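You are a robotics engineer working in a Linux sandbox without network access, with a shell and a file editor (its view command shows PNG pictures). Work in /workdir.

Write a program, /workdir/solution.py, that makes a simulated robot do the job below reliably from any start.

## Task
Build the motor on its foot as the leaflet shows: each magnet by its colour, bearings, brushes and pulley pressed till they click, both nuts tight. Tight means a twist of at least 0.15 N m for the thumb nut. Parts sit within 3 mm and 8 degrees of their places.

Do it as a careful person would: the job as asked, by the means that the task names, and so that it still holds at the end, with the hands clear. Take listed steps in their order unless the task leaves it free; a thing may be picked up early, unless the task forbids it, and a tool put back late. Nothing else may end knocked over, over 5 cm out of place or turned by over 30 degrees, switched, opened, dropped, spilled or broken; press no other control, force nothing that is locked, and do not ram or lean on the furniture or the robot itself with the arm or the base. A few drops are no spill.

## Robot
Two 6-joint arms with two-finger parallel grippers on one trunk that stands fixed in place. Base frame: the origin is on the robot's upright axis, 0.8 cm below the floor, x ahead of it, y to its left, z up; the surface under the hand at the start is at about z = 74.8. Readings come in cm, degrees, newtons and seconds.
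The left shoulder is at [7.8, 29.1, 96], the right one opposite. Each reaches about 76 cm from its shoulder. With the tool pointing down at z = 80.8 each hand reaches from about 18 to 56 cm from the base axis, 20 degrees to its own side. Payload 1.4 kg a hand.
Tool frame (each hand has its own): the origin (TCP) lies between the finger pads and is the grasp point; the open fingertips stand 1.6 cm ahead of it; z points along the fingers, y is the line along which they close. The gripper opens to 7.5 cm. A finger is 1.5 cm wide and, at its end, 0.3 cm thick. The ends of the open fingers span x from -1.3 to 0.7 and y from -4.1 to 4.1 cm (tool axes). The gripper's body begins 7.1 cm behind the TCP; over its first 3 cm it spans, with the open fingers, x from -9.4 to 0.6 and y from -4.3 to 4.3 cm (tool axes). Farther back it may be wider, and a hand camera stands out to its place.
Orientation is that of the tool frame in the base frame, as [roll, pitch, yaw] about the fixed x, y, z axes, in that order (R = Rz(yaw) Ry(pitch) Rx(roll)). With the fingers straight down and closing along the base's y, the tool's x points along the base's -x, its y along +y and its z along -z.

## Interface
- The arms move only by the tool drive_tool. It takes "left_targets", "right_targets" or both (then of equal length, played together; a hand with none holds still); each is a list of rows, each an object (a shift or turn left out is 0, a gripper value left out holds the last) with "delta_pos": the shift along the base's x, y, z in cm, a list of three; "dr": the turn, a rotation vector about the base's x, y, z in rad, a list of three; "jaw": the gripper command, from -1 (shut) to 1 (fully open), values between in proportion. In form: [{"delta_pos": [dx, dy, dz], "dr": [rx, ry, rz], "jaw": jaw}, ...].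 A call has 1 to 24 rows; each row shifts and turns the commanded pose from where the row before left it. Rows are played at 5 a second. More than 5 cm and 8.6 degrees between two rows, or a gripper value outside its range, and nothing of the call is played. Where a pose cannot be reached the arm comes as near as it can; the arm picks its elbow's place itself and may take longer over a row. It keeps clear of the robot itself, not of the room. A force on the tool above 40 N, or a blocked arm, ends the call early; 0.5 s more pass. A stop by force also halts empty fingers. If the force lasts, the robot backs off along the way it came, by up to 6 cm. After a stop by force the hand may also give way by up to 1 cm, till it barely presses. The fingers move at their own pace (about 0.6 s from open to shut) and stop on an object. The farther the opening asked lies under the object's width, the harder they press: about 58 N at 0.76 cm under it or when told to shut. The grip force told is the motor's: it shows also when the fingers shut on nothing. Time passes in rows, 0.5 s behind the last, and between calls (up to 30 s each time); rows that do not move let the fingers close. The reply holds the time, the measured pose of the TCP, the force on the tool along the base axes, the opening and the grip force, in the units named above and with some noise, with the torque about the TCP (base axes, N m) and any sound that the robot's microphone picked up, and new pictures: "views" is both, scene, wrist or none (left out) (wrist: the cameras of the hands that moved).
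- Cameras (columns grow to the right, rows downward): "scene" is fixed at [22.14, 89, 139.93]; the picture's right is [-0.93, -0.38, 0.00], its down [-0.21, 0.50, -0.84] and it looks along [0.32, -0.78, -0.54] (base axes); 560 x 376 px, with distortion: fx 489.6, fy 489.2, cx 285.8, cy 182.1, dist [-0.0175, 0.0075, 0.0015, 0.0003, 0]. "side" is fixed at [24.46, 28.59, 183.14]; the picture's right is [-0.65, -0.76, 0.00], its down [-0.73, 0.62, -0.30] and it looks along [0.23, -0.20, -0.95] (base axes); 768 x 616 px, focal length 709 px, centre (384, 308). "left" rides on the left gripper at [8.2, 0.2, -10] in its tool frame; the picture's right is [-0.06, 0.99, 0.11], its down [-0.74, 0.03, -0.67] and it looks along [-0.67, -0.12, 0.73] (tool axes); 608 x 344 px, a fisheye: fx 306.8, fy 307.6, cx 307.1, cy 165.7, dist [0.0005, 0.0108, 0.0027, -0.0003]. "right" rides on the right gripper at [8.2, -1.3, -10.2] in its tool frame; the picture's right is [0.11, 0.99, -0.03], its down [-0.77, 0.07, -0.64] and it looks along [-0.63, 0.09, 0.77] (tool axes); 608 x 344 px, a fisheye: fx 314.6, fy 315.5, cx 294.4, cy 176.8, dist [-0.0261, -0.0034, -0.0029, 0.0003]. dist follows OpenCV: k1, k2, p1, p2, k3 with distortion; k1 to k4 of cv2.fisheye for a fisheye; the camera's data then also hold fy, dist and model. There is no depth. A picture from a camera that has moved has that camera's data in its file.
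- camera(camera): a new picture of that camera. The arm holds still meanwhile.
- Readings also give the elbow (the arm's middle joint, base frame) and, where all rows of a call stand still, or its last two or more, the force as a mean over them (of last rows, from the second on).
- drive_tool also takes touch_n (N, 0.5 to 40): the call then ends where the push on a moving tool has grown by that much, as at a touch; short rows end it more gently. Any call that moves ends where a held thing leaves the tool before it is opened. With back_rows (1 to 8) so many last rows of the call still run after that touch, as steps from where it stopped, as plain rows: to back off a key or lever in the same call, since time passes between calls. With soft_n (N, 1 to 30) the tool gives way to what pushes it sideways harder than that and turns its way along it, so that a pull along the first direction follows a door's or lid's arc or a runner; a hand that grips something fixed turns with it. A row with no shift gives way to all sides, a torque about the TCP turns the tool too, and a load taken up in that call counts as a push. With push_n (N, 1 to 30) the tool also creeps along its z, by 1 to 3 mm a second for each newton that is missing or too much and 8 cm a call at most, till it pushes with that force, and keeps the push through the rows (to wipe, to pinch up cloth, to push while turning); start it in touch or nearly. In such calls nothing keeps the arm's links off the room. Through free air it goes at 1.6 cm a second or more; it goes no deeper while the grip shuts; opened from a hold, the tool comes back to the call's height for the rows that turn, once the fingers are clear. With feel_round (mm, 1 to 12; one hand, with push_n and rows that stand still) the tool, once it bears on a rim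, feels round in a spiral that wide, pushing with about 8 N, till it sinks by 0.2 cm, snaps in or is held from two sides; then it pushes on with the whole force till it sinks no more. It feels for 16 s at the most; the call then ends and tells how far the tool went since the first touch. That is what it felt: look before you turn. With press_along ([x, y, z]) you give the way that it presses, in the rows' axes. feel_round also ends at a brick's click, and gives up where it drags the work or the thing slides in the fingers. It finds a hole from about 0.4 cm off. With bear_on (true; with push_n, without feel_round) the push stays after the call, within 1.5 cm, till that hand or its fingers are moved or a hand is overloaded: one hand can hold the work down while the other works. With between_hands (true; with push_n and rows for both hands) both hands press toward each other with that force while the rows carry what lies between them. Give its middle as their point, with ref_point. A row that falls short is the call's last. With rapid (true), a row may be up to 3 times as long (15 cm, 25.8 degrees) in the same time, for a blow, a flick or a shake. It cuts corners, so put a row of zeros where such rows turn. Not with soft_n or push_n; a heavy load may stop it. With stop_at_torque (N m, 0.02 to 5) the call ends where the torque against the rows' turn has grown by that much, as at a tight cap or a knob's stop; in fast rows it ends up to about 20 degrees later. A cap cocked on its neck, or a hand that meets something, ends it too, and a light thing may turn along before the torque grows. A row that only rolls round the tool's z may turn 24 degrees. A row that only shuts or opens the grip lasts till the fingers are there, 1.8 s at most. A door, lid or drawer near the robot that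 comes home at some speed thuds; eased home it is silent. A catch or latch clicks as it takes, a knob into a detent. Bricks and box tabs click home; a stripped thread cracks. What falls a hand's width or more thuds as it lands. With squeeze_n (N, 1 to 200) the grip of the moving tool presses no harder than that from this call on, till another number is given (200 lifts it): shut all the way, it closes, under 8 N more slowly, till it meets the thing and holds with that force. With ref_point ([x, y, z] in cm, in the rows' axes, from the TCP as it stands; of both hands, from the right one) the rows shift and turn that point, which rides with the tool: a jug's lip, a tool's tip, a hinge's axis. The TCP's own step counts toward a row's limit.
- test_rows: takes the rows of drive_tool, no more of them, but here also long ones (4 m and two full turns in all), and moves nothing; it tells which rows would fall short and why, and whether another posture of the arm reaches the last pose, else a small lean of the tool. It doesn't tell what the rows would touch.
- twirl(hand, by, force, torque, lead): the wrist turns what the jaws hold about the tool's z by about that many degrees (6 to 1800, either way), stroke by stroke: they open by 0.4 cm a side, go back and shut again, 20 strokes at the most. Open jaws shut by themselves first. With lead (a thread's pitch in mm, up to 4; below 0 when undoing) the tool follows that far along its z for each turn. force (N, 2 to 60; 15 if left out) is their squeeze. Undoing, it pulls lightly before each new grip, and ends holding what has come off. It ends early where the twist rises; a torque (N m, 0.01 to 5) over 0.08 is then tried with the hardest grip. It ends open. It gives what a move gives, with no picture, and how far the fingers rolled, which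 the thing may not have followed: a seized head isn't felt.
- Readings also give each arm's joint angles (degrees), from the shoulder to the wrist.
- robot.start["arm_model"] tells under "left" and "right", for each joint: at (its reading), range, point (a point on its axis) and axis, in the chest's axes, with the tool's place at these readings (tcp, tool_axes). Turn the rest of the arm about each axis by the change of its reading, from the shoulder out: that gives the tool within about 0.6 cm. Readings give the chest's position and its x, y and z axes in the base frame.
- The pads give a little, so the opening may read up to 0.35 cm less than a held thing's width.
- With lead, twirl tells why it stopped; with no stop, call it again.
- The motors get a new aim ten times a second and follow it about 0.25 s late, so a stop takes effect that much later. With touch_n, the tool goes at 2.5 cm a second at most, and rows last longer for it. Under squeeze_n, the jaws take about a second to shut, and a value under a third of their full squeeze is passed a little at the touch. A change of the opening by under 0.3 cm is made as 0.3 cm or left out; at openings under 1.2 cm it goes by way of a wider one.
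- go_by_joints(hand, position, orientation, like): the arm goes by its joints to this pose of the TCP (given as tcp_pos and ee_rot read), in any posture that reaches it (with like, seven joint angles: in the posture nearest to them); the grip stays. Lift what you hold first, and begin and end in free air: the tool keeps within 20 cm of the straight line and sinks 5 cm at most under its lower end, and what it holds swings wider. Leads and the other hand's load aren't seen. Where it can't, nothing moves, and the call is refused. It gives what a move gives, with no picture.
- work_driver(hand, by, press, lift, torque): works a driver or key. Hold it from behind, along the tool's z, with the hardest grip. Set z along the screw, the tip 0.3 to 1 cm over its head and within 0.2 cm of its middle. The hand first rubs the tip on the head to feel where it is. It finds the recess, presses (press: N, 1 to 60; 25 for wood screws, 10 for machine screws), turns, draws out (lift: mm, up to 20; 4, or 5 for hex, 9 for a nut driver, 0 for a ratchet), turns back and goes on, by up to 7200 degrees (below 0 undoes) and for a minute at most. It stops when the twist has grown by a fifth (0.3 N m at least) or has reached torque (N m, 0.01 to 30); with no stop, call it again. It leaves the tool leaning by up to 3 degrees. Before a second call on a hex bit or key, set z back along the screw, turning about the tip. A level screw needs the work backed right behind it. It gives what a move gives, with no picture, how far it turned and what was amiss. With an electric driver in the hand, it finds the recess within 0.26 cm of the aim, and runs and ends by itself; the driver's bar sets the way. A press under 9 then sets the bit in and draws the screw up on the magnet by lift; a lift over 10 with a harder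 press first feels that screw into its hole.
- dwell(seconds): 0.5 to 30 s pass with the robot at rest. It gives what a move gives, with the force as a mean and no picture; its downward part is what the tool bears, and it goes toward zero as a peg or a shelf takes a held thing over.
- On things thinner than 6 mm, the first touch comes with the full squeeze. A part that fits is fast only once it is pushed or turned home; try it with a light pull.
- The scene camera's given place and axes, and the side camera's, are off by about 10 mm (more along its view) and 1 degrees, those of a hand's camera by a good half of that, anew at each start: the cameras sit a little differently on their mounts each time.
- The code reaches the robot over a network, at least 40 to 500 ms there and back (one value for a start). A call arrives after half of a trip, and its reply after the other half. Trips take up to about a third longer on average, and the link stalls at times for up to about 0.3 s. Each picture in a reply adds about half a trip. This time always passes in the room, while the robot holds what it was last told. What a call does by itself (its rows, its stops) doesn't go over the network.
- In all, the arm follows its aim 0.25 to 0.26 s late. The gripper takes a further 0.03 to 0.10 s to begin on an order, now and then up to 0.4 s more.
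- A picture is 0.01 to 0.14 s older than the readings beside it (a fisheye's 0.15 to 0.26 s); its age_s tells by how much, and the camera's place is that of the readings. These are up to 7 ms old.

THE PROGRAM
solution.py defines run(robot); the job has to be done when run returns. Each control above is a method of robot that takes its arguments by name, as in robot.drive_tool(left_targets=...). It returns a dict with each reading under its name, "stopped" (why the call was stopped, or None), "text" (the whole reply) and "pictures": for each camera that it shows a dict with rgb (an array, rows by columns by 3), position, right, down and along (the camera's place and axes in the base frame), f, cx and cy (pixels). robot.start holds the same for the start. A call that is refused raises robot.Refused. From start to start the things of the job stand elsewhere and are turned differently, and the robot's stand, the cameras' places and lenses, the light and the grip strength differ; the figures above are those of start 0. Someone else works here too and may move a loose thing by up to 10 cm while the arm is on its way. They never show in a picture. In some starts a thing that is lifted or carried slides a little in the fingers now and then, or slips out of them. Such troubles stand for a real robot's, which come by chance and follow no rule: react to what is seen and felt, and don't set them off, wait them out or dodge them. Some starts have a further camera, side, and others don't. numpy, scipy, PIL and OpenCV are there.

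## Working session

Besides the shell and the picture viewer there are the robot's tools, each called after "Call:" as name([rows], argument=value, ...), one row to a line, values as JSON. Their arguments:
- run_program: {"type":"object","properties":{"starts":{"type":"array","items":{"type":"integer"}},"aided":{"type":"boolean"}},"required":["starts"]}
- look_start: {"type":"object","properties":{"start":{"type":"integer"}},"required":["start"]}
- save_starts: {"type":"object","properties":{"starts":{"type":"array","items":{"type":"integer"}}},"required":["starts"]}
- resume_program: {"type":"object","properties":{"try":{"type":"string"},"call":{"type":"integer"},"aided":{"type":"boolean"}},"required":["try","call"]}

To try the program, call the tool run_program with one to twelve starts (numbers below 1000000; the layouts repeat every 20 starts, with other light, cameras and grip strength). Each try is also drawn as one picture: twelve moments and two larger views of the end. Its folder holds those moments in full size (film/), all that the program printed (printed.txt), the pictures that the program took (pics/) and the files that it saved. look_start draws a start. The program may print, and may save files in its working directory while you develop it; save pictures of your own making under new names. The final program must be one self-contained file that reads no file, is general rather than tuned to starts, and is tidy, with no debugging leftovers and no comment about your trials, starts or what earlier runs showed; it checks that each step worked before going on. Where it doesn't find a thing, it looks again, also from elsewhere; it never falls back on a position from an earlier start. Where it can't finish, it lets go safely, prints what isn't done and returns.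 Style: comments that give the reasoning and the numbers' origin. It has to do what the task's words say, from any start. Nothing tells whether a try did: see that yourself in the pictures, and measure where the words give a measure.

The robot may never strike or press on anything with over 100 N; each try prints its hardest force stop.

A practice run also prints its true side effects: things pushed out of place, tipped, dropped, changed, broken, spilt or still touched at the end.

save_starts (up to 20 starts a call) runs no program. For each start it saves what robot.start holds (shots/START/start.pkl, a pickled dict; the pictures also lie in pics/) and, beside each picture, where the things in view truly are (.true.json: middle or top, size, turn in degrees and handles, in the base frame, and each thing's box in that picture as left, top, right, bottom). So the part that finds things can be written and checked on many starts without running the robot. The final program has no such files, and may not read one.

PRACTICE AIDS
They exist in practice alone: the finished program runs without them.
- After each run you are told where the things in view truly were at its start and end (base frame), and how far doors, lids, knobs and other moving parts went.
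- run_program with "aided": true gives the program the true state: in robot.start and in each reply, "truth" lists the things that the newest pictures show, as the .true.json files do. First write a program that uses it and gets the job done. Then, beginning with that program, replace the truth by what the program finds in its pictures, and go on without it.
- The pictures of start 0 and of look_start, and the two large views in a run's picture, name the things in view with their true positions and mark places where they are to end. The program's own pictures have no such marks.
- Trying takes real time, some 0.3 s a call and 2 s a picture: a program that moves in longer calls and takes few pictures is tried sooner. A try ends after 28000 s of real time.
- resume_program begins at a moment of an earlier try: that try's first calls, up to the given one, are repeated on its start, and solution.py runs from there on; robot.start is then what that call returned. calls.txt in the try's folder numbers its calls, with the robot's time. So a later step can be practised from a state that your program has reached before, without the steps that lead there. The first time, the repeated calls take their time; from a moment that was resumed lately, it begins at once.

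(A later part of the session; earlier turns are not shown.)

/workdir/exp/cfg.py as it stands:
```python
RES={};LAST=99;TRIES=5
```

```bash
cd /workdir && export OMP_NUM_THREADS=1 && echo 'RES={};LAST=99;TRIES=8' > exp/cfg.py && sh mk.sh exp/aid.py exp/full.py exp/cfg.py && (sh mkall.sh 19 2 > /tmp/mock_out.txt 2>&1 &) ; cat src/a_geom.py src/b_view.py src/c_arm.py
```

```text
import contextlib
import itertools
import math
from collections import namedtuple

import cv2
import numpy as np
from scipy.ndimage import gaussian_filter, gaussian_filter1d
from scipy.spatial import ConvexHull
from scipy.spatial.distance import cdist
from scipy.spatial.transform import Rotation

UP = np.array([0.0, 0.0, 1.0])


def unit(v):
    v = np.asarray(v, float)
    return v / (np.linalg.norm(v, axis=-1, keepdims=True) + 1e-12)


def rot(vector):
    return cv2.Rodrigues(np.asarray(vector, float))[0]


def rotvec(matrix):
    return Rotation.from_matrix(matrix).as_rotvec()


def pose(turn=None, place=(0, 0, 0)):
    T = np.eye(4)
    if turn is not None:
        T[:3, :3] = turn
    T[:3, 3] = place
    return T


def inverse(T):
    return pose(T[:3, :3].T, -T[:3, :3].T @ T[:3, 3])


def apply(T, points):
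    return np.asarray(points, float) @ T[..., :3, :3].swapaxes(-1, -2) + T[..., :3, 3]


def difference(A, B):
    """The turn (rad, base axes) and shift that lead from pose B to pose A."""
    return np.r_[rotvec(A[:3, :3] @ B[:3, :3].T), A[:3, 3] - B[:3, 3]]


def moved(T, twist):
    return pose(rot(twist[:3]) @ T[:3, :3], T[:3, 3] + twist[3:])


def shifted(T, shift):
    T = np.array(T)
    T[..., :3, 3] += shift
    return T


def about(axis, degrees):
    return rot(unit(axis) * math.radians(degrees))


def wrap(degrees):
    return (degrees + 180.0) % 360.0 - 180.0


def signed_angle(a, b, axis):
    a = a - axis * (a @ axis)
    b = b - axis * (b @ axis)
    return math.degrees(math.atan2(np.cross(a, b) @ axis, a @ b))


class Kinematics:
    JOINTS = (0, 1, 3, 4, 5, 6)

    def __init__(self, start, side):
        m = start["arm_model"][side]
        chest = pose(np.array(start["chest axes"]).T, start["chest position"])
        j = list(self.JOINTS)
        self.shift = np.zeros(3)
        self.q0 = np.array(m["at"])[j]
        self.range = np.array(m["range"])[j]
        self.points = apply(chest, np.array(m["point"])[j])
        self.axes = unit(np.array(m["axis"])[j] @ chest[:3, :3].T)
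        u, _, vt = np.linalg.svd(np.array(m["tool_axes"]).T)
        self.tool0 = chest @ pose(u @ vt, m["tcp"])
        square = np.array([0.0, 0.0, 90.0, 90.0, 90.0, 0.0])
        links = self.links(square)
        self.points = np.array([apply(T, p) for T, p in zip(links, self.points)])
        self.axes = np.array([T[:3, :3] @ a for T, a in zip(links, self.axes)]).round()
        self.tool0, self.q0 = links[-1] @ self.tool0, square
        self.base = self.points[0]
        self.shoulder = self.points[1] - [self.base[0], self.base[1], 0]
        self.upper = np.linalg.norm(self.points[2] - self.points[1])
        fore = self.points[3] - self.points[2]
        self.fore, self.crank = np.linalg.norm(fore), math.atan2(fore[2], fore[0])
        self.wrist0 = np.array([*self.points[5][:2], self.points[4][2]])
        self.neck = self.points[3][2] - self.wrist0[2]
        self.wrist = apply(inverse(self.tool0), self.wrist0)
        self.mirror = self.axes[0][2]

    def links(self, q):
        """How each link has moved from the posture q0, for one or many sets of joint angles."""
        screws = np.zeros((6, 4, 4))
        screws[:, :3, :3] = np.cross(np.eye(3), self.axes[:, None])
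        screws[:, :3, 3] = np.cross(self.points, self.axes)
        angle = np.radians(q - self.q0)[..., None, None]
        turns = np.eye(4) + np.sin(angle) * screws + (1 - np.cos(angle)) * (screws @ screws)
        return list(itertools.accumulate(np.moveaxis(turns, -3, 0), np.matmul, initial=pose(None, self.shift)))[1:]

    def forward(self, q):
        return self.links(q)[-1] @ self.tool0

    def solve(self, T):
        """Joint angles for one or many tool poses, and how many degrees they stay clear of every limit."""
        T = np.asarray(T)
        R = T[..., :3, :3]
        w = T[..., :3, 3] + R @ self.wrist - self.shift - [self.base[0], self.base[1], 0]
        az = np.arctan2(w[..., 1], w[..., 0])
        out = np.stack([np.cos(az), np.sin(az), 0 * az], -1)
        side = np.cross(UP, out)
        z = R[..., 2]
        pitch = np.arctan2((z * out).sum(-1), -z[..., 2])
        swing = np.arcsin(np.clip((z * side).sum(-1), -1, 1))
        ahead = out * np.cos(pitch)[..., None] + UP * np.sin(pitch)[..., None]
        roll = np.arctan2((np.cross(-ahead, R[..., 0]) * z).sum(-1), (-ahead * R[..., 0]).sum(-1))
        r = np.hypot(w[..., 0], w[..., 1]) - self.neck * np.sin(pitch) - self.shoulder[0]
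        h = w[..., 2] + self.neck * np.cos(pitch) - self.shoulder[2]
        d = np.hypot(r, h)
        c = (self.upper ** 2 + self.fore ** 2 - d * d) / (2 * self.upper * self.fore)
        elbow = np.arccos(np.clip(c, -1, 1)) - self.crank
        lift = np.arctan2(r, h) - np.arccos(np.clip((self.upper ** 2 + d * d - self.fore ** 2) / (2 * self.upper * d), -1, 1))
        q = np.degrees(np.stack([self.mirror * az, lift, math.pi - elbow, elbow - lift - pitch,
                                 math.pi / 2 - self.mirror * swing, self.mirror * roll], -1))
        margin = np.minimum(q - self.range[:, 0], self.range[:, 1] - q).min(-1)
        # A stretched elbow counts as a limit too, and so does a wrist so near that the camera meets the shoulder.
        return q, np.min([margin, 5 * (self.upper + self.fore - d), 3 * (np.hypot(w[..., 0], w[..., 1]) - 18)], 0)

    def jacobian(self, q, point=None):
        """Turn (rad) and shift (cm) of the tool at a point, for one radian of each joint."""
        links = np.array(self.links(q))
        point = (links[-1] @ self.tool0)[:3, 3] if point is None else point
        axes = np.einsum("jab,jb->ja", links[:, :3, :3], self.axes)
        pivots = np.einsum("jab,jb->ja", links[:, :3, :3], self.points) + links[:, :3, 3]
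        return np.vstack([axes.T, np.cross(axes, point - pivots).T])

    def refine(self, q, T):
        """Joint readings come in tenths of a degree; the TCP, in tenths of a millimetre, sharpens them."""
        weight = np.array([1 / math.radians(0.1)] * 3 + [1 / 0.015] * 3)
        J = self.jacobian(q) * weight[:, None] * math.radians(1)
        return q + np.linalg.solve(J.T @ J + np.eye(6) / 0.1 ** 2, J.T @ (weight * difference(shifted(T, self.shift), self.forward(q))))


# ---------------------------------------------------------------- pictures

def sample(image, uv, method=cv2.INTER_LINEAR):
    """Bilinear samples of an image at any array of pixel positions."""
    flat = np.ascontiguousarray(uv, np.float32).reshape(-1, 2)
    count = len(flat)
    flat = np.pad(flat, ((0, -count % 512 if count else 512), (0, 0))).reshape(-1, 512, 2)
    out = cv2.remap(image, flat, None, method, borderMode=cv2.BORDER_REPLICATE)
    return out.reshape(-1, *image.shape[2:])[:count].reshape(uv.shape[:-1] + image.shape[2:])


def blur(image, sigma):
    return cv2.GaussianBlur(image, (0, 0), sigma)


def disc(radius):
    return cv2.getStructuringElement(cv2.MORPH_ELLIPSE, (2 * radius + 1, 2 * radius + 1))


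def stated_pose(picture):
    u, _, vt = np.linalg.svd(np.array([picture["right"], picture["down"], picture["along"]]).T)
    return pose(u @ vt, picture["position"])


class Lens:
    """The fisheye of a hand camera (OpenCV's model), in the camera's own axes."""

    def __init__(self, picture):
        self.focal = np.array([picture["f"], picture.get("fy", picture["f"])])
        self.centre = np.array([picture["cx"], picture["cy"]])
        self.k = np.array(picture["dist"], float)
        self.shape = picture["rgb"].shape[:2]
        radius = np.linalg.norm(np.stack(np.meshgrid(*map(np.arange, self.shape[::-1])), -1) - self.centre, axis=-1)
        rings = radius.astype(int).ravel()
        light = np.bincount(rings, picture["rgb"].max(-1).ravel() > 22) / np.maximum(np.bincount(rings), 1)
        self.lit = (radius < np.flatnonzero(light > 0.5).max() - 6).astype(np.uint8)
        self.lit = np.pad(self.lit[3:-3, 3:-3], 3)

    def bend(self, t):
        t2 = t * t
        return 1 + t2 * (self.k[0] + t2 * (self.k[1] + t2 * (self.k[2] + t2 * self.k[3])))

    def project(self, points):
        r = np.hypot(points[..., 0], points[..., 1]) + 1e-9
        t = np.arctan2(r, points[..., 2])
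        return self.centre + self.focal * points[..., :2] * (t * self.bend(np.minimum(t, 1.3)) / r)[..., None]

    def rays(self, uv):
        xy = (uv - self.centre) / self.focal
        r = t = np.hypot(xy[..., 0], xy[..., 1]) + 1e-9
        for _ in range(6):
            t = r / self.bend(np.minimum(t, 1.3))
        return np.concatenate([xy * (np.sin(t) / r)[..., None], np.cos(t)[..., None]], -1)


# ---------------------------------------------------------------- arms

# Degrees that a joint stays behind its command for friction, unloaded and for each N m it bears, and half its gear play.
FRICTION = np.array([[0.4, 0.55, 0.58, 0.75, 0.75, 0.85], [0, 0.11, 0.06, 0.28, 0, 0]])
PLAY = np.array([0.17, 0.08, 0.05, 0.1, 0.13, 0.16])
# N m that a motor gives for each degree between command and reading.
STIFFNESS = np.radians([80.0, 80.0, 80.0, 10.0, 10.0, 10.0])
# Degrees that the two bending wrist joints sag, unread, under the level hand's weight.
SAG = (0.8, 0.35)
OPEN = 7.5
TIP, CORNER = np.array([[0.03, 0.0, 1.6], [0.63, 0.0, 1.6]])       # the middle of the fingers' ends, and their corner on the camera's side
WORKING = np.array([20.0, 35, 100, 45, 90, 0])
HOME = np.array([-20.0, 8, 98, 74, 90, 0])


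class Failure(Exception):
    """A step didn't work; the caller looks again and tries anew."""


class Arm:
    def __init__(self, robot, side):
        self.robot, self.side = robot, side
        self.kin = Kinematics(robot.start, side)
        picture = robot.start["pictures"][side]
        self.lens = Lens(picture)
        self.read(robot.start)
        self.stated_mount = inverse(self.reading) @ stated_pose(picture)
        self.mount = self.stated_mount
        self.offset, self.residue, self.slack = np.zeros(6), np.zeros(6), np.zeros(6)
        self.command, self.friction = self.q.copy(), FRICTION
        self.lag_doubt = np.diag(np.r_[0.3 * FRICTION.ravel(), np.zeros(7)] ** 2)
        self.push, self.push_point = np.zeros(3), TIP
        self.other = self.held = self.hold = self.grasp = None
        self.clicks = 0

    def read(self, reply):
        side = self.side
        turn = Rotation.from_euler("xyz", reply[side + "_ee_rot"], degrees=True).as_matrix()
        self.reading = pose(turn, reply[side + "_tcp_pos"])
        self.q = self.kin.refine(np.array(reply[side + "_joint angles"])[list(self.kin.JOINTS)], self.reading)
        self.width = reply[side + "_grip_width"]
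        self.force = np.array(reply.get(side + "_mean force", reply[side + "_contact_force"]))
        self.torque = np.array(reply[side + "_wrist_torque"])
        self.reply = reply

    def bend(self, q):
        """What the true joint angles have beyond the motors' readings q."""
        pitch, swing = math.radians(180 - q[1] - q[2] - q[3]), math.radians(90 - q[4])
        return self.offset + [0, 0, 0, SAG[0] * math.sin(pitch), SAG[1] * math.sin(swing) * math.cos(pitch), 0]

    def angles(self):
        return self.q + self.bend(self.q) - self.slack + self.residue

    def tool(self):
        return self.kin.forward(self.angles())

    def loads(self, q):
        """A row of ones, and one of the N m that the arm's own weight puts on each joint."""
        moments = np.sin(np.radians([q[1], q[1] + q[2] - 13, 180 - q[1] - q[2] - q[3]])) * [7.7, 4.8, 1.3]
        return np.abs([np.ones(6), [0, moments.sum(), moments[1:].sum(), moments[2], 0, 0]])

    def band(self, q):
        return (self.friction * self.loads(q)).sum(0)

    def strain(self, q, force):
        """How far the commands must lie beyond the joints for the hand to exert a force at its push point."""
        return self.kin.jacobian(q, apply(self.kin.forward(q), self.push_point))[3:].T @ force / 100 / STIFFNESS

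    def play(self, commands, jaw=None, push=None, **options):
        """Plays joint commands as rows, while the hand's force goes over to push. Returns why it stopped early, or None."""
        push = self.push if push is None else np.array(push, float)
        for first in range(0, len(commands), 24):
            part = np.array([self.command, *commands[first:first + 24]])
            strains = [self.strain(q, force) for q, force in zip(part, np.linspace(self.push, push, len(part)))]
            twists = [difference(b, a) for a, b in itertools.pairwise(self.kin.forward(part + strains))]
            rows = [{"delta_pos": twist[3:].tolist(), "dr": twist[:3].tolist()} for twist in twists]
            if jaw is not None:
                rows[0]["jaw"] = float(np.clip(2 * jaw / OPEN - 1, -1, 1))
            before = self.q
            self.read(self.robot.drive_tool(**{self.side + "_targets": rows}, **options))
            self.clicks += str(self.reply.get("heard")).count("snap") - str(self.reply.get("heard")).count("pop")
            stopped = self.reply["stopped"] or ("out of reach" if "out of reach" in self.reply["text"] else None)
            # Each link trails its motor, by up to the play, on the side from which the motor last came.
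            came_from = before - self.slack
            for command in () if stopped else part[1:]:
                came_from = np.where(np.abs(command - part[-1]) > 2 * self.band(self.q) + 0.6, command, came_from)
            self.slack = np.clip(self.q - came_from, -PLAY, PLAY)
            self.command, self.push = part[-1], push
            # After a stop the robot goes on from where both hands are; short of reach, from where this one has got to.
            for arm in (self, self.other)[:bool(stopped) + bool(self.reply["stopped"])]:
                arm.read(self.reply)
                arm.command, arm.push = arm.q.copy(), np.zeros(3)
            if self.held and self.width < self.grasp.width - 0.6:
                raise Failure(f"the {self.held.kind} slipped out")
            if "the other arm" in self.reply["text"]:
                raise Failure("the arms are in each other's way")
            if stopped:
                return stopped
        return None

    def steps(self, corners, step):
        """Joint commands along a polyline from the present command, at most `step` cm of tool travel apart."""
        out, last = [], self.command
        for corner in corners:
            twists = np.array([self.kin.jacobian(q) @ np.radians(corner - last) for q in np.linspace(last, corner, 5)])
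            turn, shift = np.linalg.norm(twists.reshape(-1, 2, 3), axis=2).max(0)
            # A row may hold 5 cm and 0.15 rad, so a radian counts for 36 cm with a little to spare.
            count = int(max(shift, 36 * turn, 0.5 * np.abs(corner - last).max()) / step) + 1
            out += [last + (corner - last) * (i + 1) / count for i in range(count)]
            last = corner
        return out

    def follow(self, corners, step=3.0, free=True, **options):
        """Goes through sets of true joint angles; each command leads its joint by the friction band and the play."""
        start, motor, slack, way, lead = self.q, self.q, self.slack, np.zeros(6), []
        for corner in corners:
            goal = corner - self.bend(corner) - self.residue
            moves = np.abs(goal + slack - motor) > 0.1
            turned = np.where(moves, np.sign(goal + slack - motor), way)
            if (turned != way).any():
                lead.append(motor + turned * self.band(motor))
            way, slack = turned, np.where(moves, turned * PLAY, slack)
            motor = np.where(moves, goal + slack, motor)
            lead.append(motor + way * self.band(motor))
        commands = [self.command] + self.steps(lead, step)
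        # The last step is eased out, so that no joint overshoots.
        ending = [commands[-1] + (commands[-2] - commands[-1]) * share for share in (0.35, 0.08, 0)]
        stopped = self.play(commands[1:-1] + ending, **options)
        if free and not stopped:
            self.learn_lag(np.where(np.abs(self.q - start) > 0.15, way, 0))
        return stopped

    def learn_lag(self, way):
        """A joint that has just moved rests one band behind its command.

        A Kalman filter shares out what differs among the friction, the commanded pose's slow drift and the load's weight.
        """
        offsets = np.c_[np.degrees(np.linalg.inv(self.kin.jacobian(self.q))), self.strain(self.q, UP)]
        H = np.hstack([*map(np.diag, way * self.loads(self.q)), offsets])[way != 0]
        error = (self.command - self.q - way * self.band(self.q))[way != 0]
        # In free air no joint rests far outside its band; if one seems to, the commanded pose isn't what it is taken for.
        astray = max((np.abs(self.command - self.q) - self.band(self.q)).max() - 1.0, 0)
        P = self.lag_doubt + np.diag(np.repeat([0, 1e-4 + 0.01 * astray, 0.012 + 0.5 * astray, 0], [12, 3, 3, 1]) ** 2)
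        gain = P @ H.T @ np.linalg.inv(H @ P @ H.T + np.diag(0.25 ** 2 + 0.3 * error ** 2))
        step, self.lag_doubt = gain @ error, P - gain @ H @ P
        self.friction = self.friction + step[:12].reshape(2, 6)
        self.command, self.push = self.command - offsets @ step[12:], self.push + step[18] * UP

    def expect_weight(self, doubt):
        self.lag_doubt[18], self.lag_doubt[:, 18], self.lag_doubt[18, 18] = 0, 0, doubt ** 2

    def line(self, *poses):
        """Joint angles along the straight ways from the tool's pose through the given ones."""
        way = []
        for a, b in itertools.pairwise((self.tool(), *poses)):
            twist = difference(b, a)
            count = int(max(np.linalg.norm(twist[3:]) / 2.0, np.linalg.norm(twist[:3]) / 0.1)) + 1
            way += [moved(a, twist * (i + 1) / count) for i in range(count)]
        corners, margins = self.kin.solve(way)
        if margins.min() < 1:
            raise Failure("a straight move leaves the arm's reach")
        return list(corners)

    def grip(self, opening=None):
        """Sets the opening, and takes off whatever force the hand exerts, by 5 N a row at most."""
        self.expect_weight(0)
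        self.play(self.steps([self.q], 2.0) + [self.q] * (int(np.linalg.norm(self.push) / 5) + 2), jaw=opening, push=np.zeros(3))

    def wiggle(self, reach=0.15):
        """Rubs the held part over a square that reaches so many cm each way.

        The last joint, the stiffest at the fingers, shakes it along their closing line while the wrist draws it across.
        """
        J, band = self.kin.jacobian(self.q)[3:] * math.radians(1), self.band(self.q)
        across = np.r_[0, 0, 0, np.linalg.lstsq(J[:, 3:5], np.cross(UP, self.reading[:3, 1]) * reach, rcond=None)[0], 0]
        drift = np.outer(np.interp(range(1, 24), [0, 6, 17, 23], [0, 1, -1, 0]), across)
        shake = np.outer(np.resize([1, 0, -1, 0], 23), np.eye(6)[5] * (band[5] + reach / np.linalg.norm(J[:, 5])))
        self.play([*self.command + shake + drift + np.sign(np.gradient(drift, axis=0)) * band, self.command])

    def nudge(self, change):
        """Turns motors by fractions of a degree: their commands creep up to where the friction lets go."""
        goal, way = self.q + change, np.sign(change)
        for lead in np.arange(-0.3, 1.2, 0.13):
            if not way.any():
                break
            self.play(self.steps([goal + way * (self.band(goal) + lead)], 4.0))
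            way = np.where((goal - self.q) * way > 0.09, way, 0)

    def sinking(self, point):
        """How a point of the tool moves for each degree by which the shoulder alone lowers the arm."""
        return self.kin.jacobian(self.angles(), apply(self.tool(), point))[3:, 1] * math.radians(1)

    def trim(self, T, point=TIP, across=0.12, along=0.12, tilt=2.5, tries=3):
        """Brings a point of the tool to where pose T has it, by as few joints as will do.

        The tolerances are in cm across and along the way on which the shoulder lowers it, and in degrees.
        """
        way, weight = unit(self.sinking(point)), np.eye(6) / math.radians(tilt)
        weight[3:, 3:] = np.eye(3) / across + np.outer(way, way) * (1 / along - 1 / across)
        for _ in range(tries):
            here = self.tool() @ pose(None, point)
            error = weight @ difference(T @ pose(None, point), here)
            J = weight @ self.kin.jacobian(self.angles(), here[:3, 3]) * math.radians(1)
            best, change = error @ error - 0.5, np.zeros(6)
            for used in map(np.array, list(itertools.product((0, 1), repeat=6))[1:]):
                x = np.linalg.lstsq(J * used, error, rcond=None)[0] * used
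                # A joint that breaks loose jumps by some 0.15 degrees at least, and lands within about 0.1.
                x = np.sign(x) * np.maximum(np.abs(x), 0.15)
                cost = ((J @ x - error) ** 2).sum() + ((J * used * 0.1) ** 2).sum()
                if cost < best:
                    best, change = cost, x
            if not change.any():
                break
            self.nudge(np.where(change != 0, change + np.sign(change) * PLAY - self.slack, 0))
        return apply(T, point) - apply(self.tool(), point)

    def believe(self, T):
        """Takes T, which a picture showed, for the tool's true pose."""
        self.residue = self.residue + self.kin.solve(T)[0] - self.angles()
        if self.held:
            self.held.T = T @ self.hold
```

```bash
cd /workdir && cat src/m_job.py; cat exp/dev.py exp/aid.py exp/drop.py; cat chk.py
```

```text
# ---------------------------------------------------------------- the job

TRIES = 12


def heading(arm, near):
    return near + signed_angle(-compass(near)[0], arm.tool()[:3, 0], UP)


class Job(Fitter):
    def on(self, kind, x=0.0, y=0.0, z=0.0, turn=0.0):
        """A pose given in the axes and nominal lengths of a part of the motor."""
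        return self.fitted(kind).T @ pose(about(UP, turn), np.array([x, y, z]) * self.scale)

    def fitted(self, kind):
        return next(body for body in self.motor if body.kind == kind)

    def bring(self, kind, seats, rise, liking=little_lean):
        """Fetches a part and holds it 2 cm above where its way into one of the seats begins, rise above that seat.

        The chosen seat is returned as a function, since it moves along when the motor is pushed.
        """
        foot, bodies = self.motor[0], [body for body in self.loose() if body.kind == kind]
        if not bodies:
            raise Failure(f"no {kind} is found")
        body = min(bodies, key=lambda body: (not upright(body), np.linalg.norm(body.T[:2, 3] - seats[0, :2, 3])))
        arm = self.fetch(body, seats, rise * self.scale, liking)
        seat = inverse(foot.T) @ self.best_goal(arm, seats, liking(arm, seats @ inverse(arm.hold)), rise * self.scale)
        self.go(arm, shifted(foot.T @ seat @ inverse(arm.hold), (rise * self.scale + 2) * UP))
        self.look_at_motor(arm)
        return arm, body, lambda: foot.T @ seat

    def lead(self, arm, seat, kind, *mouth, depth=0.15, home=False, guided=False):
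        """Leads the held part, turned as in its seat, through a point of a part of the motor."""
        target = self.fitted(kind)
        self.enter(arm, lambda: pose(seat()[:3, :3], target.world(mouth)), target, depth, seat() if home else None, guided)

    def find_parts(self):
        if not self.table.weight.any():
            self.take_stock(self.survey())
        self.look_again()
        if not self.motor:
            raise Failure("no foot is found")

    def place_foot(self):
        """Drags the foot to where both hands work well. How it is turned only matters till both magnets are on it."""
        foot, most = self.motor[0], 30 * (len(self.motor) < 4)
        for limit, content in ((3, 1.0), (10, 2.0), (30, 4.0), (30, 6.0)):
            now = awkwardness(self.arms, foot, most)
            if now < content:
                return
            t0 = time.time()
            drag = Drag(self.room, self.arms, self.motor, min(limit, most), self.rng)
            say("drag", "%.1f" % drag.cost, drag.way[5][:2, 3], drag.way[-1][:2, 3], "%.0f" % signed_angle(np.eye(3)[0], drag.way[-1][:3, 0], UP), "w %.1f" % drag.grasp.width, [b.kind for b in drag.blockers], "%.0fs" % (time.time() - t0))
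            if awkwardness(self.arms, foot.at(drag.way[-1]), most) > now - 1:
                continue
            self.put_aside(drag.blockers, drag.balls)
            arm, start = drag.grasp.arm, foot.T
            if self.room.arm_gaps(arm, arm_balls(arm, drag.angles, OPEN)).min() < 2:
                self.park(arm.other)
            try:
                self.pinch(drag.grasp)
                self.glide(arm, *drag.way[1:] @ inverse(arm.hold), step=1.2, free=False)
                say("  dragged", arm.force, difference(arm.tool() @ arm.hold, drag.way[-1]) * [57, 57, 57, 1, 1, 1])
                # The table's friction holds the soft arm back by a centimetre or two, so it is sent that much farther.
                short = np.clip((drag.way[-1] - arm.tool() @ arm.hold)[:3, 3], -3, 3) * [1, 1, 0]
                with contextlib.suppress(Failure):
                    self.glide(arm, shifted(drag.way[-1], short) @ inverse(arm.hold), free=False)
                say("  dragged", arm.force, difference(arm.tool() @ arm.hold, drag.way[-1]) * [57, 57, 57, 1, 1, 1])
                self.let_go(arm, 1.5, 3)
            finally:
                foot.T = resting(foot, self.table.z)
                for body in self.motor[1:]:
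                    body.T = foot.T @ inverse(start) @ body.T
            self.find_motor()

    def fit_lower_bearing(self):
        arm, body, seat = self.bring("bearing", spun(self.on("foot", z=1.73)), 0.45)
        clicks = self.clicks()
        self.lead(arm, seat, "foot", 0, 0, 2.2, depth=0.1)
        self.let_go(arm, 0.6, 1.5)
        self.click_home(body, seat, clicks, 0.8, 1.3)

    def try_magnet(self, arm, seat):
        """Rubs the held magnet over its seat, and tells whether it snaps on; it does so within about half a millimetre."""
        clicks, point, rubs = self.clicks(), np.array([0, 2, 0]) * self.scale, 0
        # The shoulder lowers it on a slant, so it is centred somewhere between its seat and the top of the boss beside that.
        for height in (0.2, 0.45, 0.0, 0.6, 0.3):
            self.offer(arm, lambda: shifted(seat(), height * UP), self.motor[0], point, 0.05, height + 0.7)
            if self.clicks() <= clicks:
                self.look_at_motor(arm)
                say("  magnet at", apply(arm.held.T, point) - apply(seat(), point), difference(arm.held.T, seat())[:3] * 57, tr(arm.held.kind))
                arm.wiggle()
            if self.clicks() <= clicks:
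                self.look_at_motor(arm, 0.1)
                say("  magnet at", apply(arm.held.T, point) - apply(seat(), point), difference(arm.held.T, seat())[:3] * 57)
                miss = apply(arm.held.T, point) - apply(seat(), point)
                rubs += miss[2] < 0.25 and np.linalg.norm(miss) < 0.35
                # Should it snap on as it leaves, this pull is too weak to lift the foot.
                self.slide(arm, 0.7 * UP, 0.3, free=False)
            if self.clicks() > clicks or rubs == 2:
                break
        return self.clicks() > clicks

    def fit_magnet(self, kind, turn):
        """A magnet's ends look alike, but it only snaps on one way up. If it stays loose, it is turned end for end."""
        for trial in range(4):
            if trial == 2:
                self.find_motor()
            arm, body, seat = self.bring(kind, self.on("foot", z=1.6, turn=turn)[None], 0.1, needed_lean)
            if self.try_magnet(arm, seat):
                break
            if trial == 3:
                self.flaws.append(f"the {kind} stands in its place but hasn't snapped on")
                self.offer(arm, seat, self.motor[0])
                break
            # Let go 12 degrees short of lying, it sinks flat.
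            sides = self.placings(body, [pose(about([1, 0, 0], tilt)) for tilt in (-78, 78)])
            stops = np.vstack([sides, self.stops(body)])
            self.set_down(arm, stops, 3 * stops[:, 2, 2])
            if upright(body):
                self.set_down(self.fetch(body, sides, 0.0, any_lean), sides)
            body.tried, body.T = True, reversed_pose(body, body.T)
        self.let_go(arm, 0.8, 3)
        self.verify(arm, body, seat())

    def fit_armature(self):
        arm, body, seat = self.bring("armature", spun(self.on("foot", z=1.8)), 2.7)
        self.lead(arm, seat, "foot", 0, 0, 4.5)
        self.lead(arm, seat, "foot", 0, 0, 2.5, depth=0.05, home=True, guided=True)
        self.let_go(arm, 2.2, 4.5)
        self.verify(arm, body, seat())

    def onto_shaft(self, kind, height):
        arm, body, seat = self.bring(kind, spun(self.on("armature", z=height)), SHAFT_TOP - height)
        self.lead(arm, seat, "armature", 0, 0, SHAFT_TOP, home=True)
        return arm, body, pose(seat()[:3, :3], self.on("armature", z=height)[:3, 3])

    def fit_spacer(self):
        arm, body, seat = self.onto_shaft("spacer", 5.08)
        self.let_go(arm, 1.4, 6)
        self.verify(arm, body, seat)

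    def fit_can(self):
        arm, body, seat = self.bring("can", spun(self.on("foot", z=1.6)), 10.8)
        self.glide(arm, shifted(seat() @ inverse(arm.hold), 7.3 * self.scale * UP), step=1.2)
        self.look_at_motor(arm)
        self.lead(arm, seat, "armature", 0, 0, 5.08)
        self.lead(arm, seat, "foot", 0, 0, 6.0, home=True)
        self.let_go(arm, 2, 7)
        self.verify(arm, body, seat())

    def fit_shield(self):
        arm, body, seat = self.bring("shield", spun(self.on("foot", z=7.78), 2), 4.9)
        self.lead(arm, lambda: shifted(seat(), 3.3 * self.scale * UP), "armature", 0, 0, SHAFT_TOP, home=True)
        # The shield draws the shaft upright, but for the play in its hole.
        for kind, height in (("armature", 1.8), ("spacer", 6.88)):
            self.fitted(kind).T = self.on("foot", z=height)
        self.lead(arm, seat, "foot", 0, 0, STUD_TOP, home=True)
        self.let_go(arm, 2, 5)
        self.verify(arm, body, seat())
        self.sway = 0.7

    def fit_upper_bearing(self):
        clicks = self.clicks()
        arm, body, _ = self.onto_shaft("bearing", 7.1)
        self.let_go(arm, 0.6, 1.5)
        self.click_home(body, lambda: self.on("shield", z=0.84), clicks, 0.8, 1.3)
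        self.sway = 0.25

    def fit_brush(self, y):
        def liking(arm, tools):
            # The shaft would just fit between the fingers, but they would catch on it as they come down.
            clear = self.fitted("armature").distance(placed(tools, FINGER_BALLS * [1, 0, 1, 1])[..., :3]).min(1)
            return np.where(clear < 0.2, np.inf, needed_lean(arm, tools) + np.interp(clear, [0.2, 0.9], [15, 0]))

        arm, body, seat = self.bring("brush", spun(self.on("shield", y=y, z=-0.82), 2), 1.67, liking)
        clicks = self.clicks()
        self.lead(arm, lambda: shifted(seat(), 0.15 * UP), "shield", 0, y, 0.85, home=True)
        self.bear_down(arm, apply(arm.hold, UP), 26)
        self.let_go(arm, 0.6, 4)
        self.click_home(body, seat, clicks, 2.95, 0.0)

    def stroke(self, arm, nut, x):
        """The headings between which a hand can turn about a stud without touching anything but its nut."""
        headings = np.arange(-200, 201, 5.0)
        free = np.isfinite(rating(self.room, arm, downward(self.motor[0].world([x, 0, NUT_GRIP]), headings), 3.4, nut, -2))
        run = max((list(group) for good, group in itertools.groupby(range(len(free)), free.__getitem__) if good), key=len, default=[0])
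        return headings[run[-1]], headings[run[0]]

    def swing(self, arm, point, start, end, **options):
        headings = np.linspace(heading(arm, start), end, int(abs(end - start) / 7.5) + 2)[1:]
        if arm.follow(list(arm.kin.solve(downward(point, headings))[0]), 5.0, **options):
            raise Failure("the hand was stopped as it turned")

    def gap_under(self, nut):
        return self.fitted("shield").local(nut.T[:3, 3])[2] - 0.85

    def turn_nut(self, nut, twist, gap=-np.inf):
        """Runs a nut down, stroke by stroke, till it resists with a twist (N m) or only a gap is left under it."""
        x = math.copysign(STUD, self.motor[0].local(nut.T[:3, 3])[0])
        # The hand with the longest stroke takes over, unless the one that holds the nut has two thirds of that.
        arm = max(self.arms, key=lambda arm: np.subtract(*self.stroke(arm, nut, x)) * (1.5 if arm.held else 1))
        first, last = self.stroke(arm, nut, x)
        if arm.other.held:
            self.let_go(arm.other, 1.2, 2)
        if first - last < 45:
            raise Failure("there is no room to turn the nut")
        say("turn nut", x, twist, gap, arm.side, first, last)
        self.park(arm.other)
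        if not arm.held:
            self.go(arm, downward(nut.world([0, 0, 2]), [first])[0], 3.4)
            self.look_at_motor(arm)
        seen = False
        for _ in range(int(4000 / (first - last))):                # the 5 mm of thread take seven turns
            left = self.gap_under(nut)
            if left < gap and seen:
                return
            if not arm.held:
                T = downward(nut.world([0, 0, 0.5]), [first])[0]
                self.glide(arm, T)
                arm.trim(T, across=0.2, along=0.15, tilt=4, tries=2)
                arm.grip(0)
                if arm.width < 1.2:
                    self.motor.remove(nut)
                    self.forget(nut)
                    raise Failure("the nut has come off its stud")
            arm.held, felt, out = None, 0.0, []
            now = start = heading(arm, first)
            while now > last and felt < twist:
                to = max(last, now - (360 if left > 0.25 else 20 if felt < 0.1 else 8))
                self.swing(arm, nut.world([0, 0, 0.5]), now, to, free=False, push=-3 * UP)
                now, felt = to, arm.torque[2] - arm.band(arm.q)[5] * STIFFNESS[5]
                out.append("%.0f/%.0f" % (100 * felt, 17.5 * (abs((arm.command - arm.q)[5]) - arm.band(arm.q)[5])))
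            tip = nut.local(apply(arm.tool(), TIP))
            arm.grip(3.4)
            self.slide(arm, 1.5 * UP)
            views = [self.look_at_motor(arm, 0.1)]
            if felt < twist:
                self.swing(arm, nut.world([0, 0, 2]), now, first)
                views.append(self.look_at_motor(arm))
            nut.T = self.on("foot", x, 0, self.motor[0].local(nut.T[:3, 3])[2] - 0.075 * (start - now) / 360)
            fit = widening_fit([nut], views, [spread(0, (0, 0, far)) for far in (0.1, 0.3)], self.room.without(nut), 0.35)
            nut.T, seen = shifted(nut.T, -min(self.gap_under(nut), 0) * UP), fit.support > 0.2
            say(" stroke", *out, "tip", tip, "gap %.2f" % (self.fitted("shield").local(nut.T[:3, 3])[2] - 0.85), "%.2f" % fit.support, self.clicks(), tr("shield"))
            if felt >= twist:
                return
        raise Failure("the nut doesn't come tight")

    def nut_on(self, x):
        return next((body for body in self.motor if body.kind == "nut" and x * self.motor[0].local(body.T[:3, 3])[0] > 0), None)

    def start_nut(self, x):
        """Puts a nut on its stud and runs it down nearly to the shield. Tightened alone, it would lever the shield up."""
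        if not self.nut_on(x):
            strokes = {arm: self.stroke(arm, None, x) for arm in self.arms}

            def liking(arm, tools):
                first, last = strokes[arm]
                return (lean(tools) / 4) ** 2 + (200 / (first - last + 1)) ** 2 + 8 + 8 * tools[:, :3, 0] @ compass(first - 10)[0]

            arm, nut, seat = self.bring("nut", spun(self.on("foot", x, 0, 9.15)), 0.4, liking)
            self.lead(arm, seat, "foot", x, 0, STUD_TOP)
            self.motor.append(nut)
        self.turn_nut(self.nut_on(x), 0.15, 0.14)

    def tighten_nuts(self):
        for twist in (0.1, 0.25, 0.25):
            for x in (-STUD, STUD):
                if not self.nut_on(x):
                    self.start_nut(x)
                self.turn_nut(self.nut_on(x), twist)

    def fit_fan(self):
        arm, body, seat = self.onto_shaft("fan", 7.6)
        self.let_go(arm, 0.7, 3.5)
        self.verify(arm, body, seat @ pose(about(UP, signed_angle(seat[:3, 0], body.T[:3, 0], UP))))

    def fit_pulley(self):
        clicks = self.clicks()
        arm, body, _ = self.onto_shaft("pulley", 9.85)
        self.bear_down(arm, apply(arm.hold, 0.7 * UP), 29)
        self.let_go(arm, 1, 3)
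        self.click_home(body, lambda: self.on("armature", z=9.7), clicks, 1.4, 1.3)

    def free_hands(self):
        """Lays down on the table whatever the hands still hold."""
        for arm in self.arms:
            body = arm.held
            arm.held = None
            arm.grip()
            if body in self.loose() and arm.width > arm.grasp.width - 0.6:
                arm.held = body
                self.set_down(arm, self.stops(body))
            elif body or arm.reply[arm.side + "_grip_force"] > 5:
                arm.grip(min(arm.width + 1, OPEN))
                if body in self.loose():
                    body.T = arm.tool() @ arm.hold
                    self.forget(body)

    def attempt(self, step, *details):
        for again in range(TRIES):
            try:
                if again:
                    self.free_hands()
                    if self.motor:
                        self.find_motor()
                        self.look_again()
                    # Till the shield holds the can, a finger beside a stud would push it, and the magnets off their seats.
                    if again > 1 and (0 < len(self.motor) < 3 or len(self.motor) > 8):
                        with contextlib.suppress(Failure):
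                            self.place_foot()
                step(*details)
                return True
            except Exception as trouble:               # whatever went wrong, a fresh look is the way on
                say("FAILURE" if isinstance(trouble, Failure) else "CRASH " + traceback.format_exc()[-400:], trouble, [f.name for f in traceback.extract_tb(trouble.__traceback__)][1:], tr(""))
                print(f"Trouble: {trouble}.")
        return False

    def steps(self):
        return [("finding the parts", self.find_parts), ("placing the foot", self.place_foot),
                ("the lower bearing", self.fit_lower_bearing),
                ("the red magnet", self.fit_magnet, "red magnet", 180), ("the blue magnet", self.fit_magnet, "blue magnet", 0),
                ("the armature", self.fit_armature), ("the spacer", self.fit_spacer), ("the can", self.fit_can),
                ("the shield", self.fit_shield), ("the upper bearing", self.fit_upper_bearing),
                ("the first brush", self.fit_brush, WINDOW), ("the second brush", self.fit_brush, -WINDOW),
                ("the first nut", self.start_nut, STUD), ("the second nut", self.start_nut, -STUD),
                ("tightening the nuts", self.tighten_nuts), ("the fan", self.fit_fan), ("the pulley", self.fit_pulley)]

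    def build(self):
        """Does the steps in the leaflet's order, as far as they work. Returns the names of those that are left."""
        steps = self.steps()
        while steps and self.attempt(*steps[0][1:]):
            steps.pop(0)
        # Two bearings, two magnets, two brushes and the pulley snap home.
        if not steps and not self.flaws and self.clicks() < 7:
            self.flaws.append("a part that had snapped home was heard to come loose")
        return [step[0] for step in steps]

    def withdraw(self):
        """Lays down what the hands hold and takes them clear of the work."""
        for last in (False, False, True):
            with contextlib.suppress(Failure, self.robot.Refused):
                self.free_hands()
            # One arm may have to go before the other can.
            for arm in self.arms * 2:
                with contextlib.suppress(Failure, self.robot.Refused):
                    if last or not arm.held:
                        self.park(arm)


def run(robot):
    job = Job(robot)
    left = job.build()
    job.withdraw()
    print("Not done: " + "; ".join(job.flaws + left) + "." if job.flaws or left else "The motor is built.")

import pickle, time, os, traceback, sys
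np.set_printoptions(suppress=True, precision=2, linewidth=200)
class Log:
    def __init__(s, robot):
        s.r = robot; s.log = [("start", {}, robot.start)]; s.start = robot.start; s.Refused = robot.Refused; s.last = robot.start; s.truth=robot.start.get("truth")
    def __getattr__(s, n):
        if n.startswith('__'): raise AttributeError(n)
        f = getattr(s.r, n)
        def g(**k):
            t = time.time()
            o = f(**k); o["wall"] = time.time() - t
            s.log.append((n, k, {a:b for a,b in o.items() if a!='pictures'}))
            if "left_tcp_pos" in o: s.last = o
            if o.get("truth"): s.truth=o["truth"]
            x=[l for l in o["text"].split("\n") if not l.startswith(("left_","right_","clock","chest","left joints","right joints"))]
            if any(x) and n!="camera": say("  TEXT",x,[k for k in o if k not in s.start and 'mean' not in k and 'joints allow' not in k and k!='wall'])
            return o
        return g
def say(*a):
    with open("say.txt","a") as f: print("#%d t%.0f"%(len(ROBOT.log)-1+BASE,ROBOT.last["clock"]),*a,file=f)
class P(pickle.Pickler):
    def persistent_id(s,o):
        if isinstance(o,Log): return ("robot",)
        if isinstance(o,Shape): return ("shape",[k for k in SHAPES if SHAPES[k] is o][0])
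        if isinstance(o,type) and globals().get(o.__name__) is o and o.__module__==Log.__module__: return ("class",o.__name__)
class U(pickle.Unpickler):
    def persistent_load(s,p): return ROBOT if p[0]=="robot" else SHAPES[p[1]] if p[0]=="shape" else globals()[p[1]]
def checkpoint(name,state):
    with open(f"ck_{name}.pkl","wb") as f: P(f).dump(state)
    say("CHECKPOINT",name)
def restore(path): return U(open(path,"rb")).load()
ROBOT=None;BASE=0
def run(robot):
    global ROBOT
    ROBOT = r = Log(robot)
    try: main(r)
    except Exception as e:
        say(traceback.format_exc()); print('CRASH',repr(e)[:150])
    finally: pickle.dump(r.log, open("log.pkl", "wb"))
KIND={'ball bearing':'bearing','black pulley':'pulley','blue magnet':'blue magnet','red magnet':'red magnet','brass spacer':'spacer','cooling fan':'fan','copper armature':'armature','end shield':'shield','motor foot':'foot','parts block':'block','steel motor can':'can','thumb nut':'nut','yellow carbon brush':'brush'}
def body_of(t,dz,scale):
    k=KIND[t['name']];R=about(UP,t['yaw'])@about([1,0,0],t['tilt']*(-1 if k=='red magnet' else 1))
    b=Body(k,pose(R),scale);b.T[:3,3]=np.array(t['centre'])-b.middle();b.T[2,3]+=t['foot_top_z'][0]+dz-b.corners()[:,2].min();return b

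def populate(w,V,truth):
    f=[t for t in truth if t['name']=='motor foot'][0];w.scale=sc=f['size'][0]/12.4;dz=w.table.z-f['foot_top_z'][0]
    w.room.bodies=[body_of(t,dz,sc) for t in truth if t['name'] in KIND and t['centre'][1]<69]
    for b in w.room.bodies:
        vs=sorted([v for v in V if v.shows(v.project(b.middle()[None]))[0]],key=lambda v:np.linalg.norm(v.T[:3,3]-b.middle()))[:3]
        Fit([b],vs,on_table(2,.3),w.room.without(b))
    w.room.map_unknown()
def alltruth(r):
    out=[]
    for _,_,o in r.log:
        for t in o.get('truth') or []:
            if not any(u['name']==t['name'] and np.linalg.norm(np.subtract(u['centre'],t['centre']))<.5 for u in out): out.append(t)
    return out
def part(w,kind,i=0): return [b for b in w.room.bodies if b.kind==kind][i]
def tr(*names): return ' '.join('<%s %s y%d t%d %s>'%(t['name'][-4:],t['centre'][:2],t['yaw'],t['tilt'],t['foot_top_z']) for t in ROBOT.truth or [] if any(n in t['name'] for n in names)).replace(',','')
def resume(r,run,name):
    import glob
    s=os.getcwd().split('_start')[1].split('_')[0]
    global BASE
    d=f'/workdir/runs/{run:03d}_start{s}';BASE=int([l for l in open(d+'/say.txt') if l.strip().endswith('CHECKPOINT '+name)][-1].split()[0][1:])
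    return restore(d+f'/ck_{name}.pkl')

SN=[0]
def snap(w,name):
    SN[0]+=1
    for v in w.views: v.floats=None
    with open(f"snap_{SN[0]:02d}_{name.replace(' ','')}.pkl","wb") as f: P(f).dump((w.views,w.room.bodies,[(a.held,a.hold) for a in w.arms]))

View.sure=True;Worker.searches=1;Worker.doubted=set();Worker.sweeps=0;Worker.sweep_way=np.zeros(3);Worker.sweep_extra=0;Worker.flaws=[];Worker.block_drawn=False

DROPS={60:('bearing','shield'),61:('red magnet','fan'),62:('blue magnet','brush'),63:('armature','pulley'),64:('spacer','nut'),65:('can','brush'),66:('shield','fan'),68:('can','nut'),69:('spacer','bearing2','pulley'),19:('can',)}
_bring=Job.bring;_done=set()
def bring(self,kind,*a,**k):
    out=_bring(self,kind,*a,**k);arm=out[0]
    S=int(os.getcwd().split('_start')[1].split('_')[0]);name=kind+'2'*(kind=='bearing' and len(self.motor)>3)
    if name in DROPS.get(S,()) and name not in _done:
        _done.add(name);g=np.random.default_rng(S+len(_done));d=about(UP,g.uniform(0,360))[:,0]*g.uniform(1,3)
        self.slide(arm,d+UP*.5);say('DROP',kind,d);print('practice drop',kind)
        arm.play([arm.command]*2,jaw=min(arm.width+1.2,OPEN));arm.play([arm.command]*4,jaw=0)
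        raise Failure('dropped')
    return out
Job.bring=bring
import dis,builtins,types,re
src=open('solution.py').read();code=compile(src,'solution.py','exec');g={};exec(code,g)
def walk(c):
    for i in dis.get_instructions(c):
        if i.opname=='LOAD_GLOBAL' and i.argval not in g and not hasattr(builtins,i.argval): print('UNDEFINED',i.argval,c.co_name)
    for k in c.co_consts:
        if isinstance(k,types.CodeType): walk(k)
walk(code)
for m in set(re.findall(r'self\.(\w+)\(',src)):
    if f'def {m}(' not in src: print('NO METHOD',m)
```

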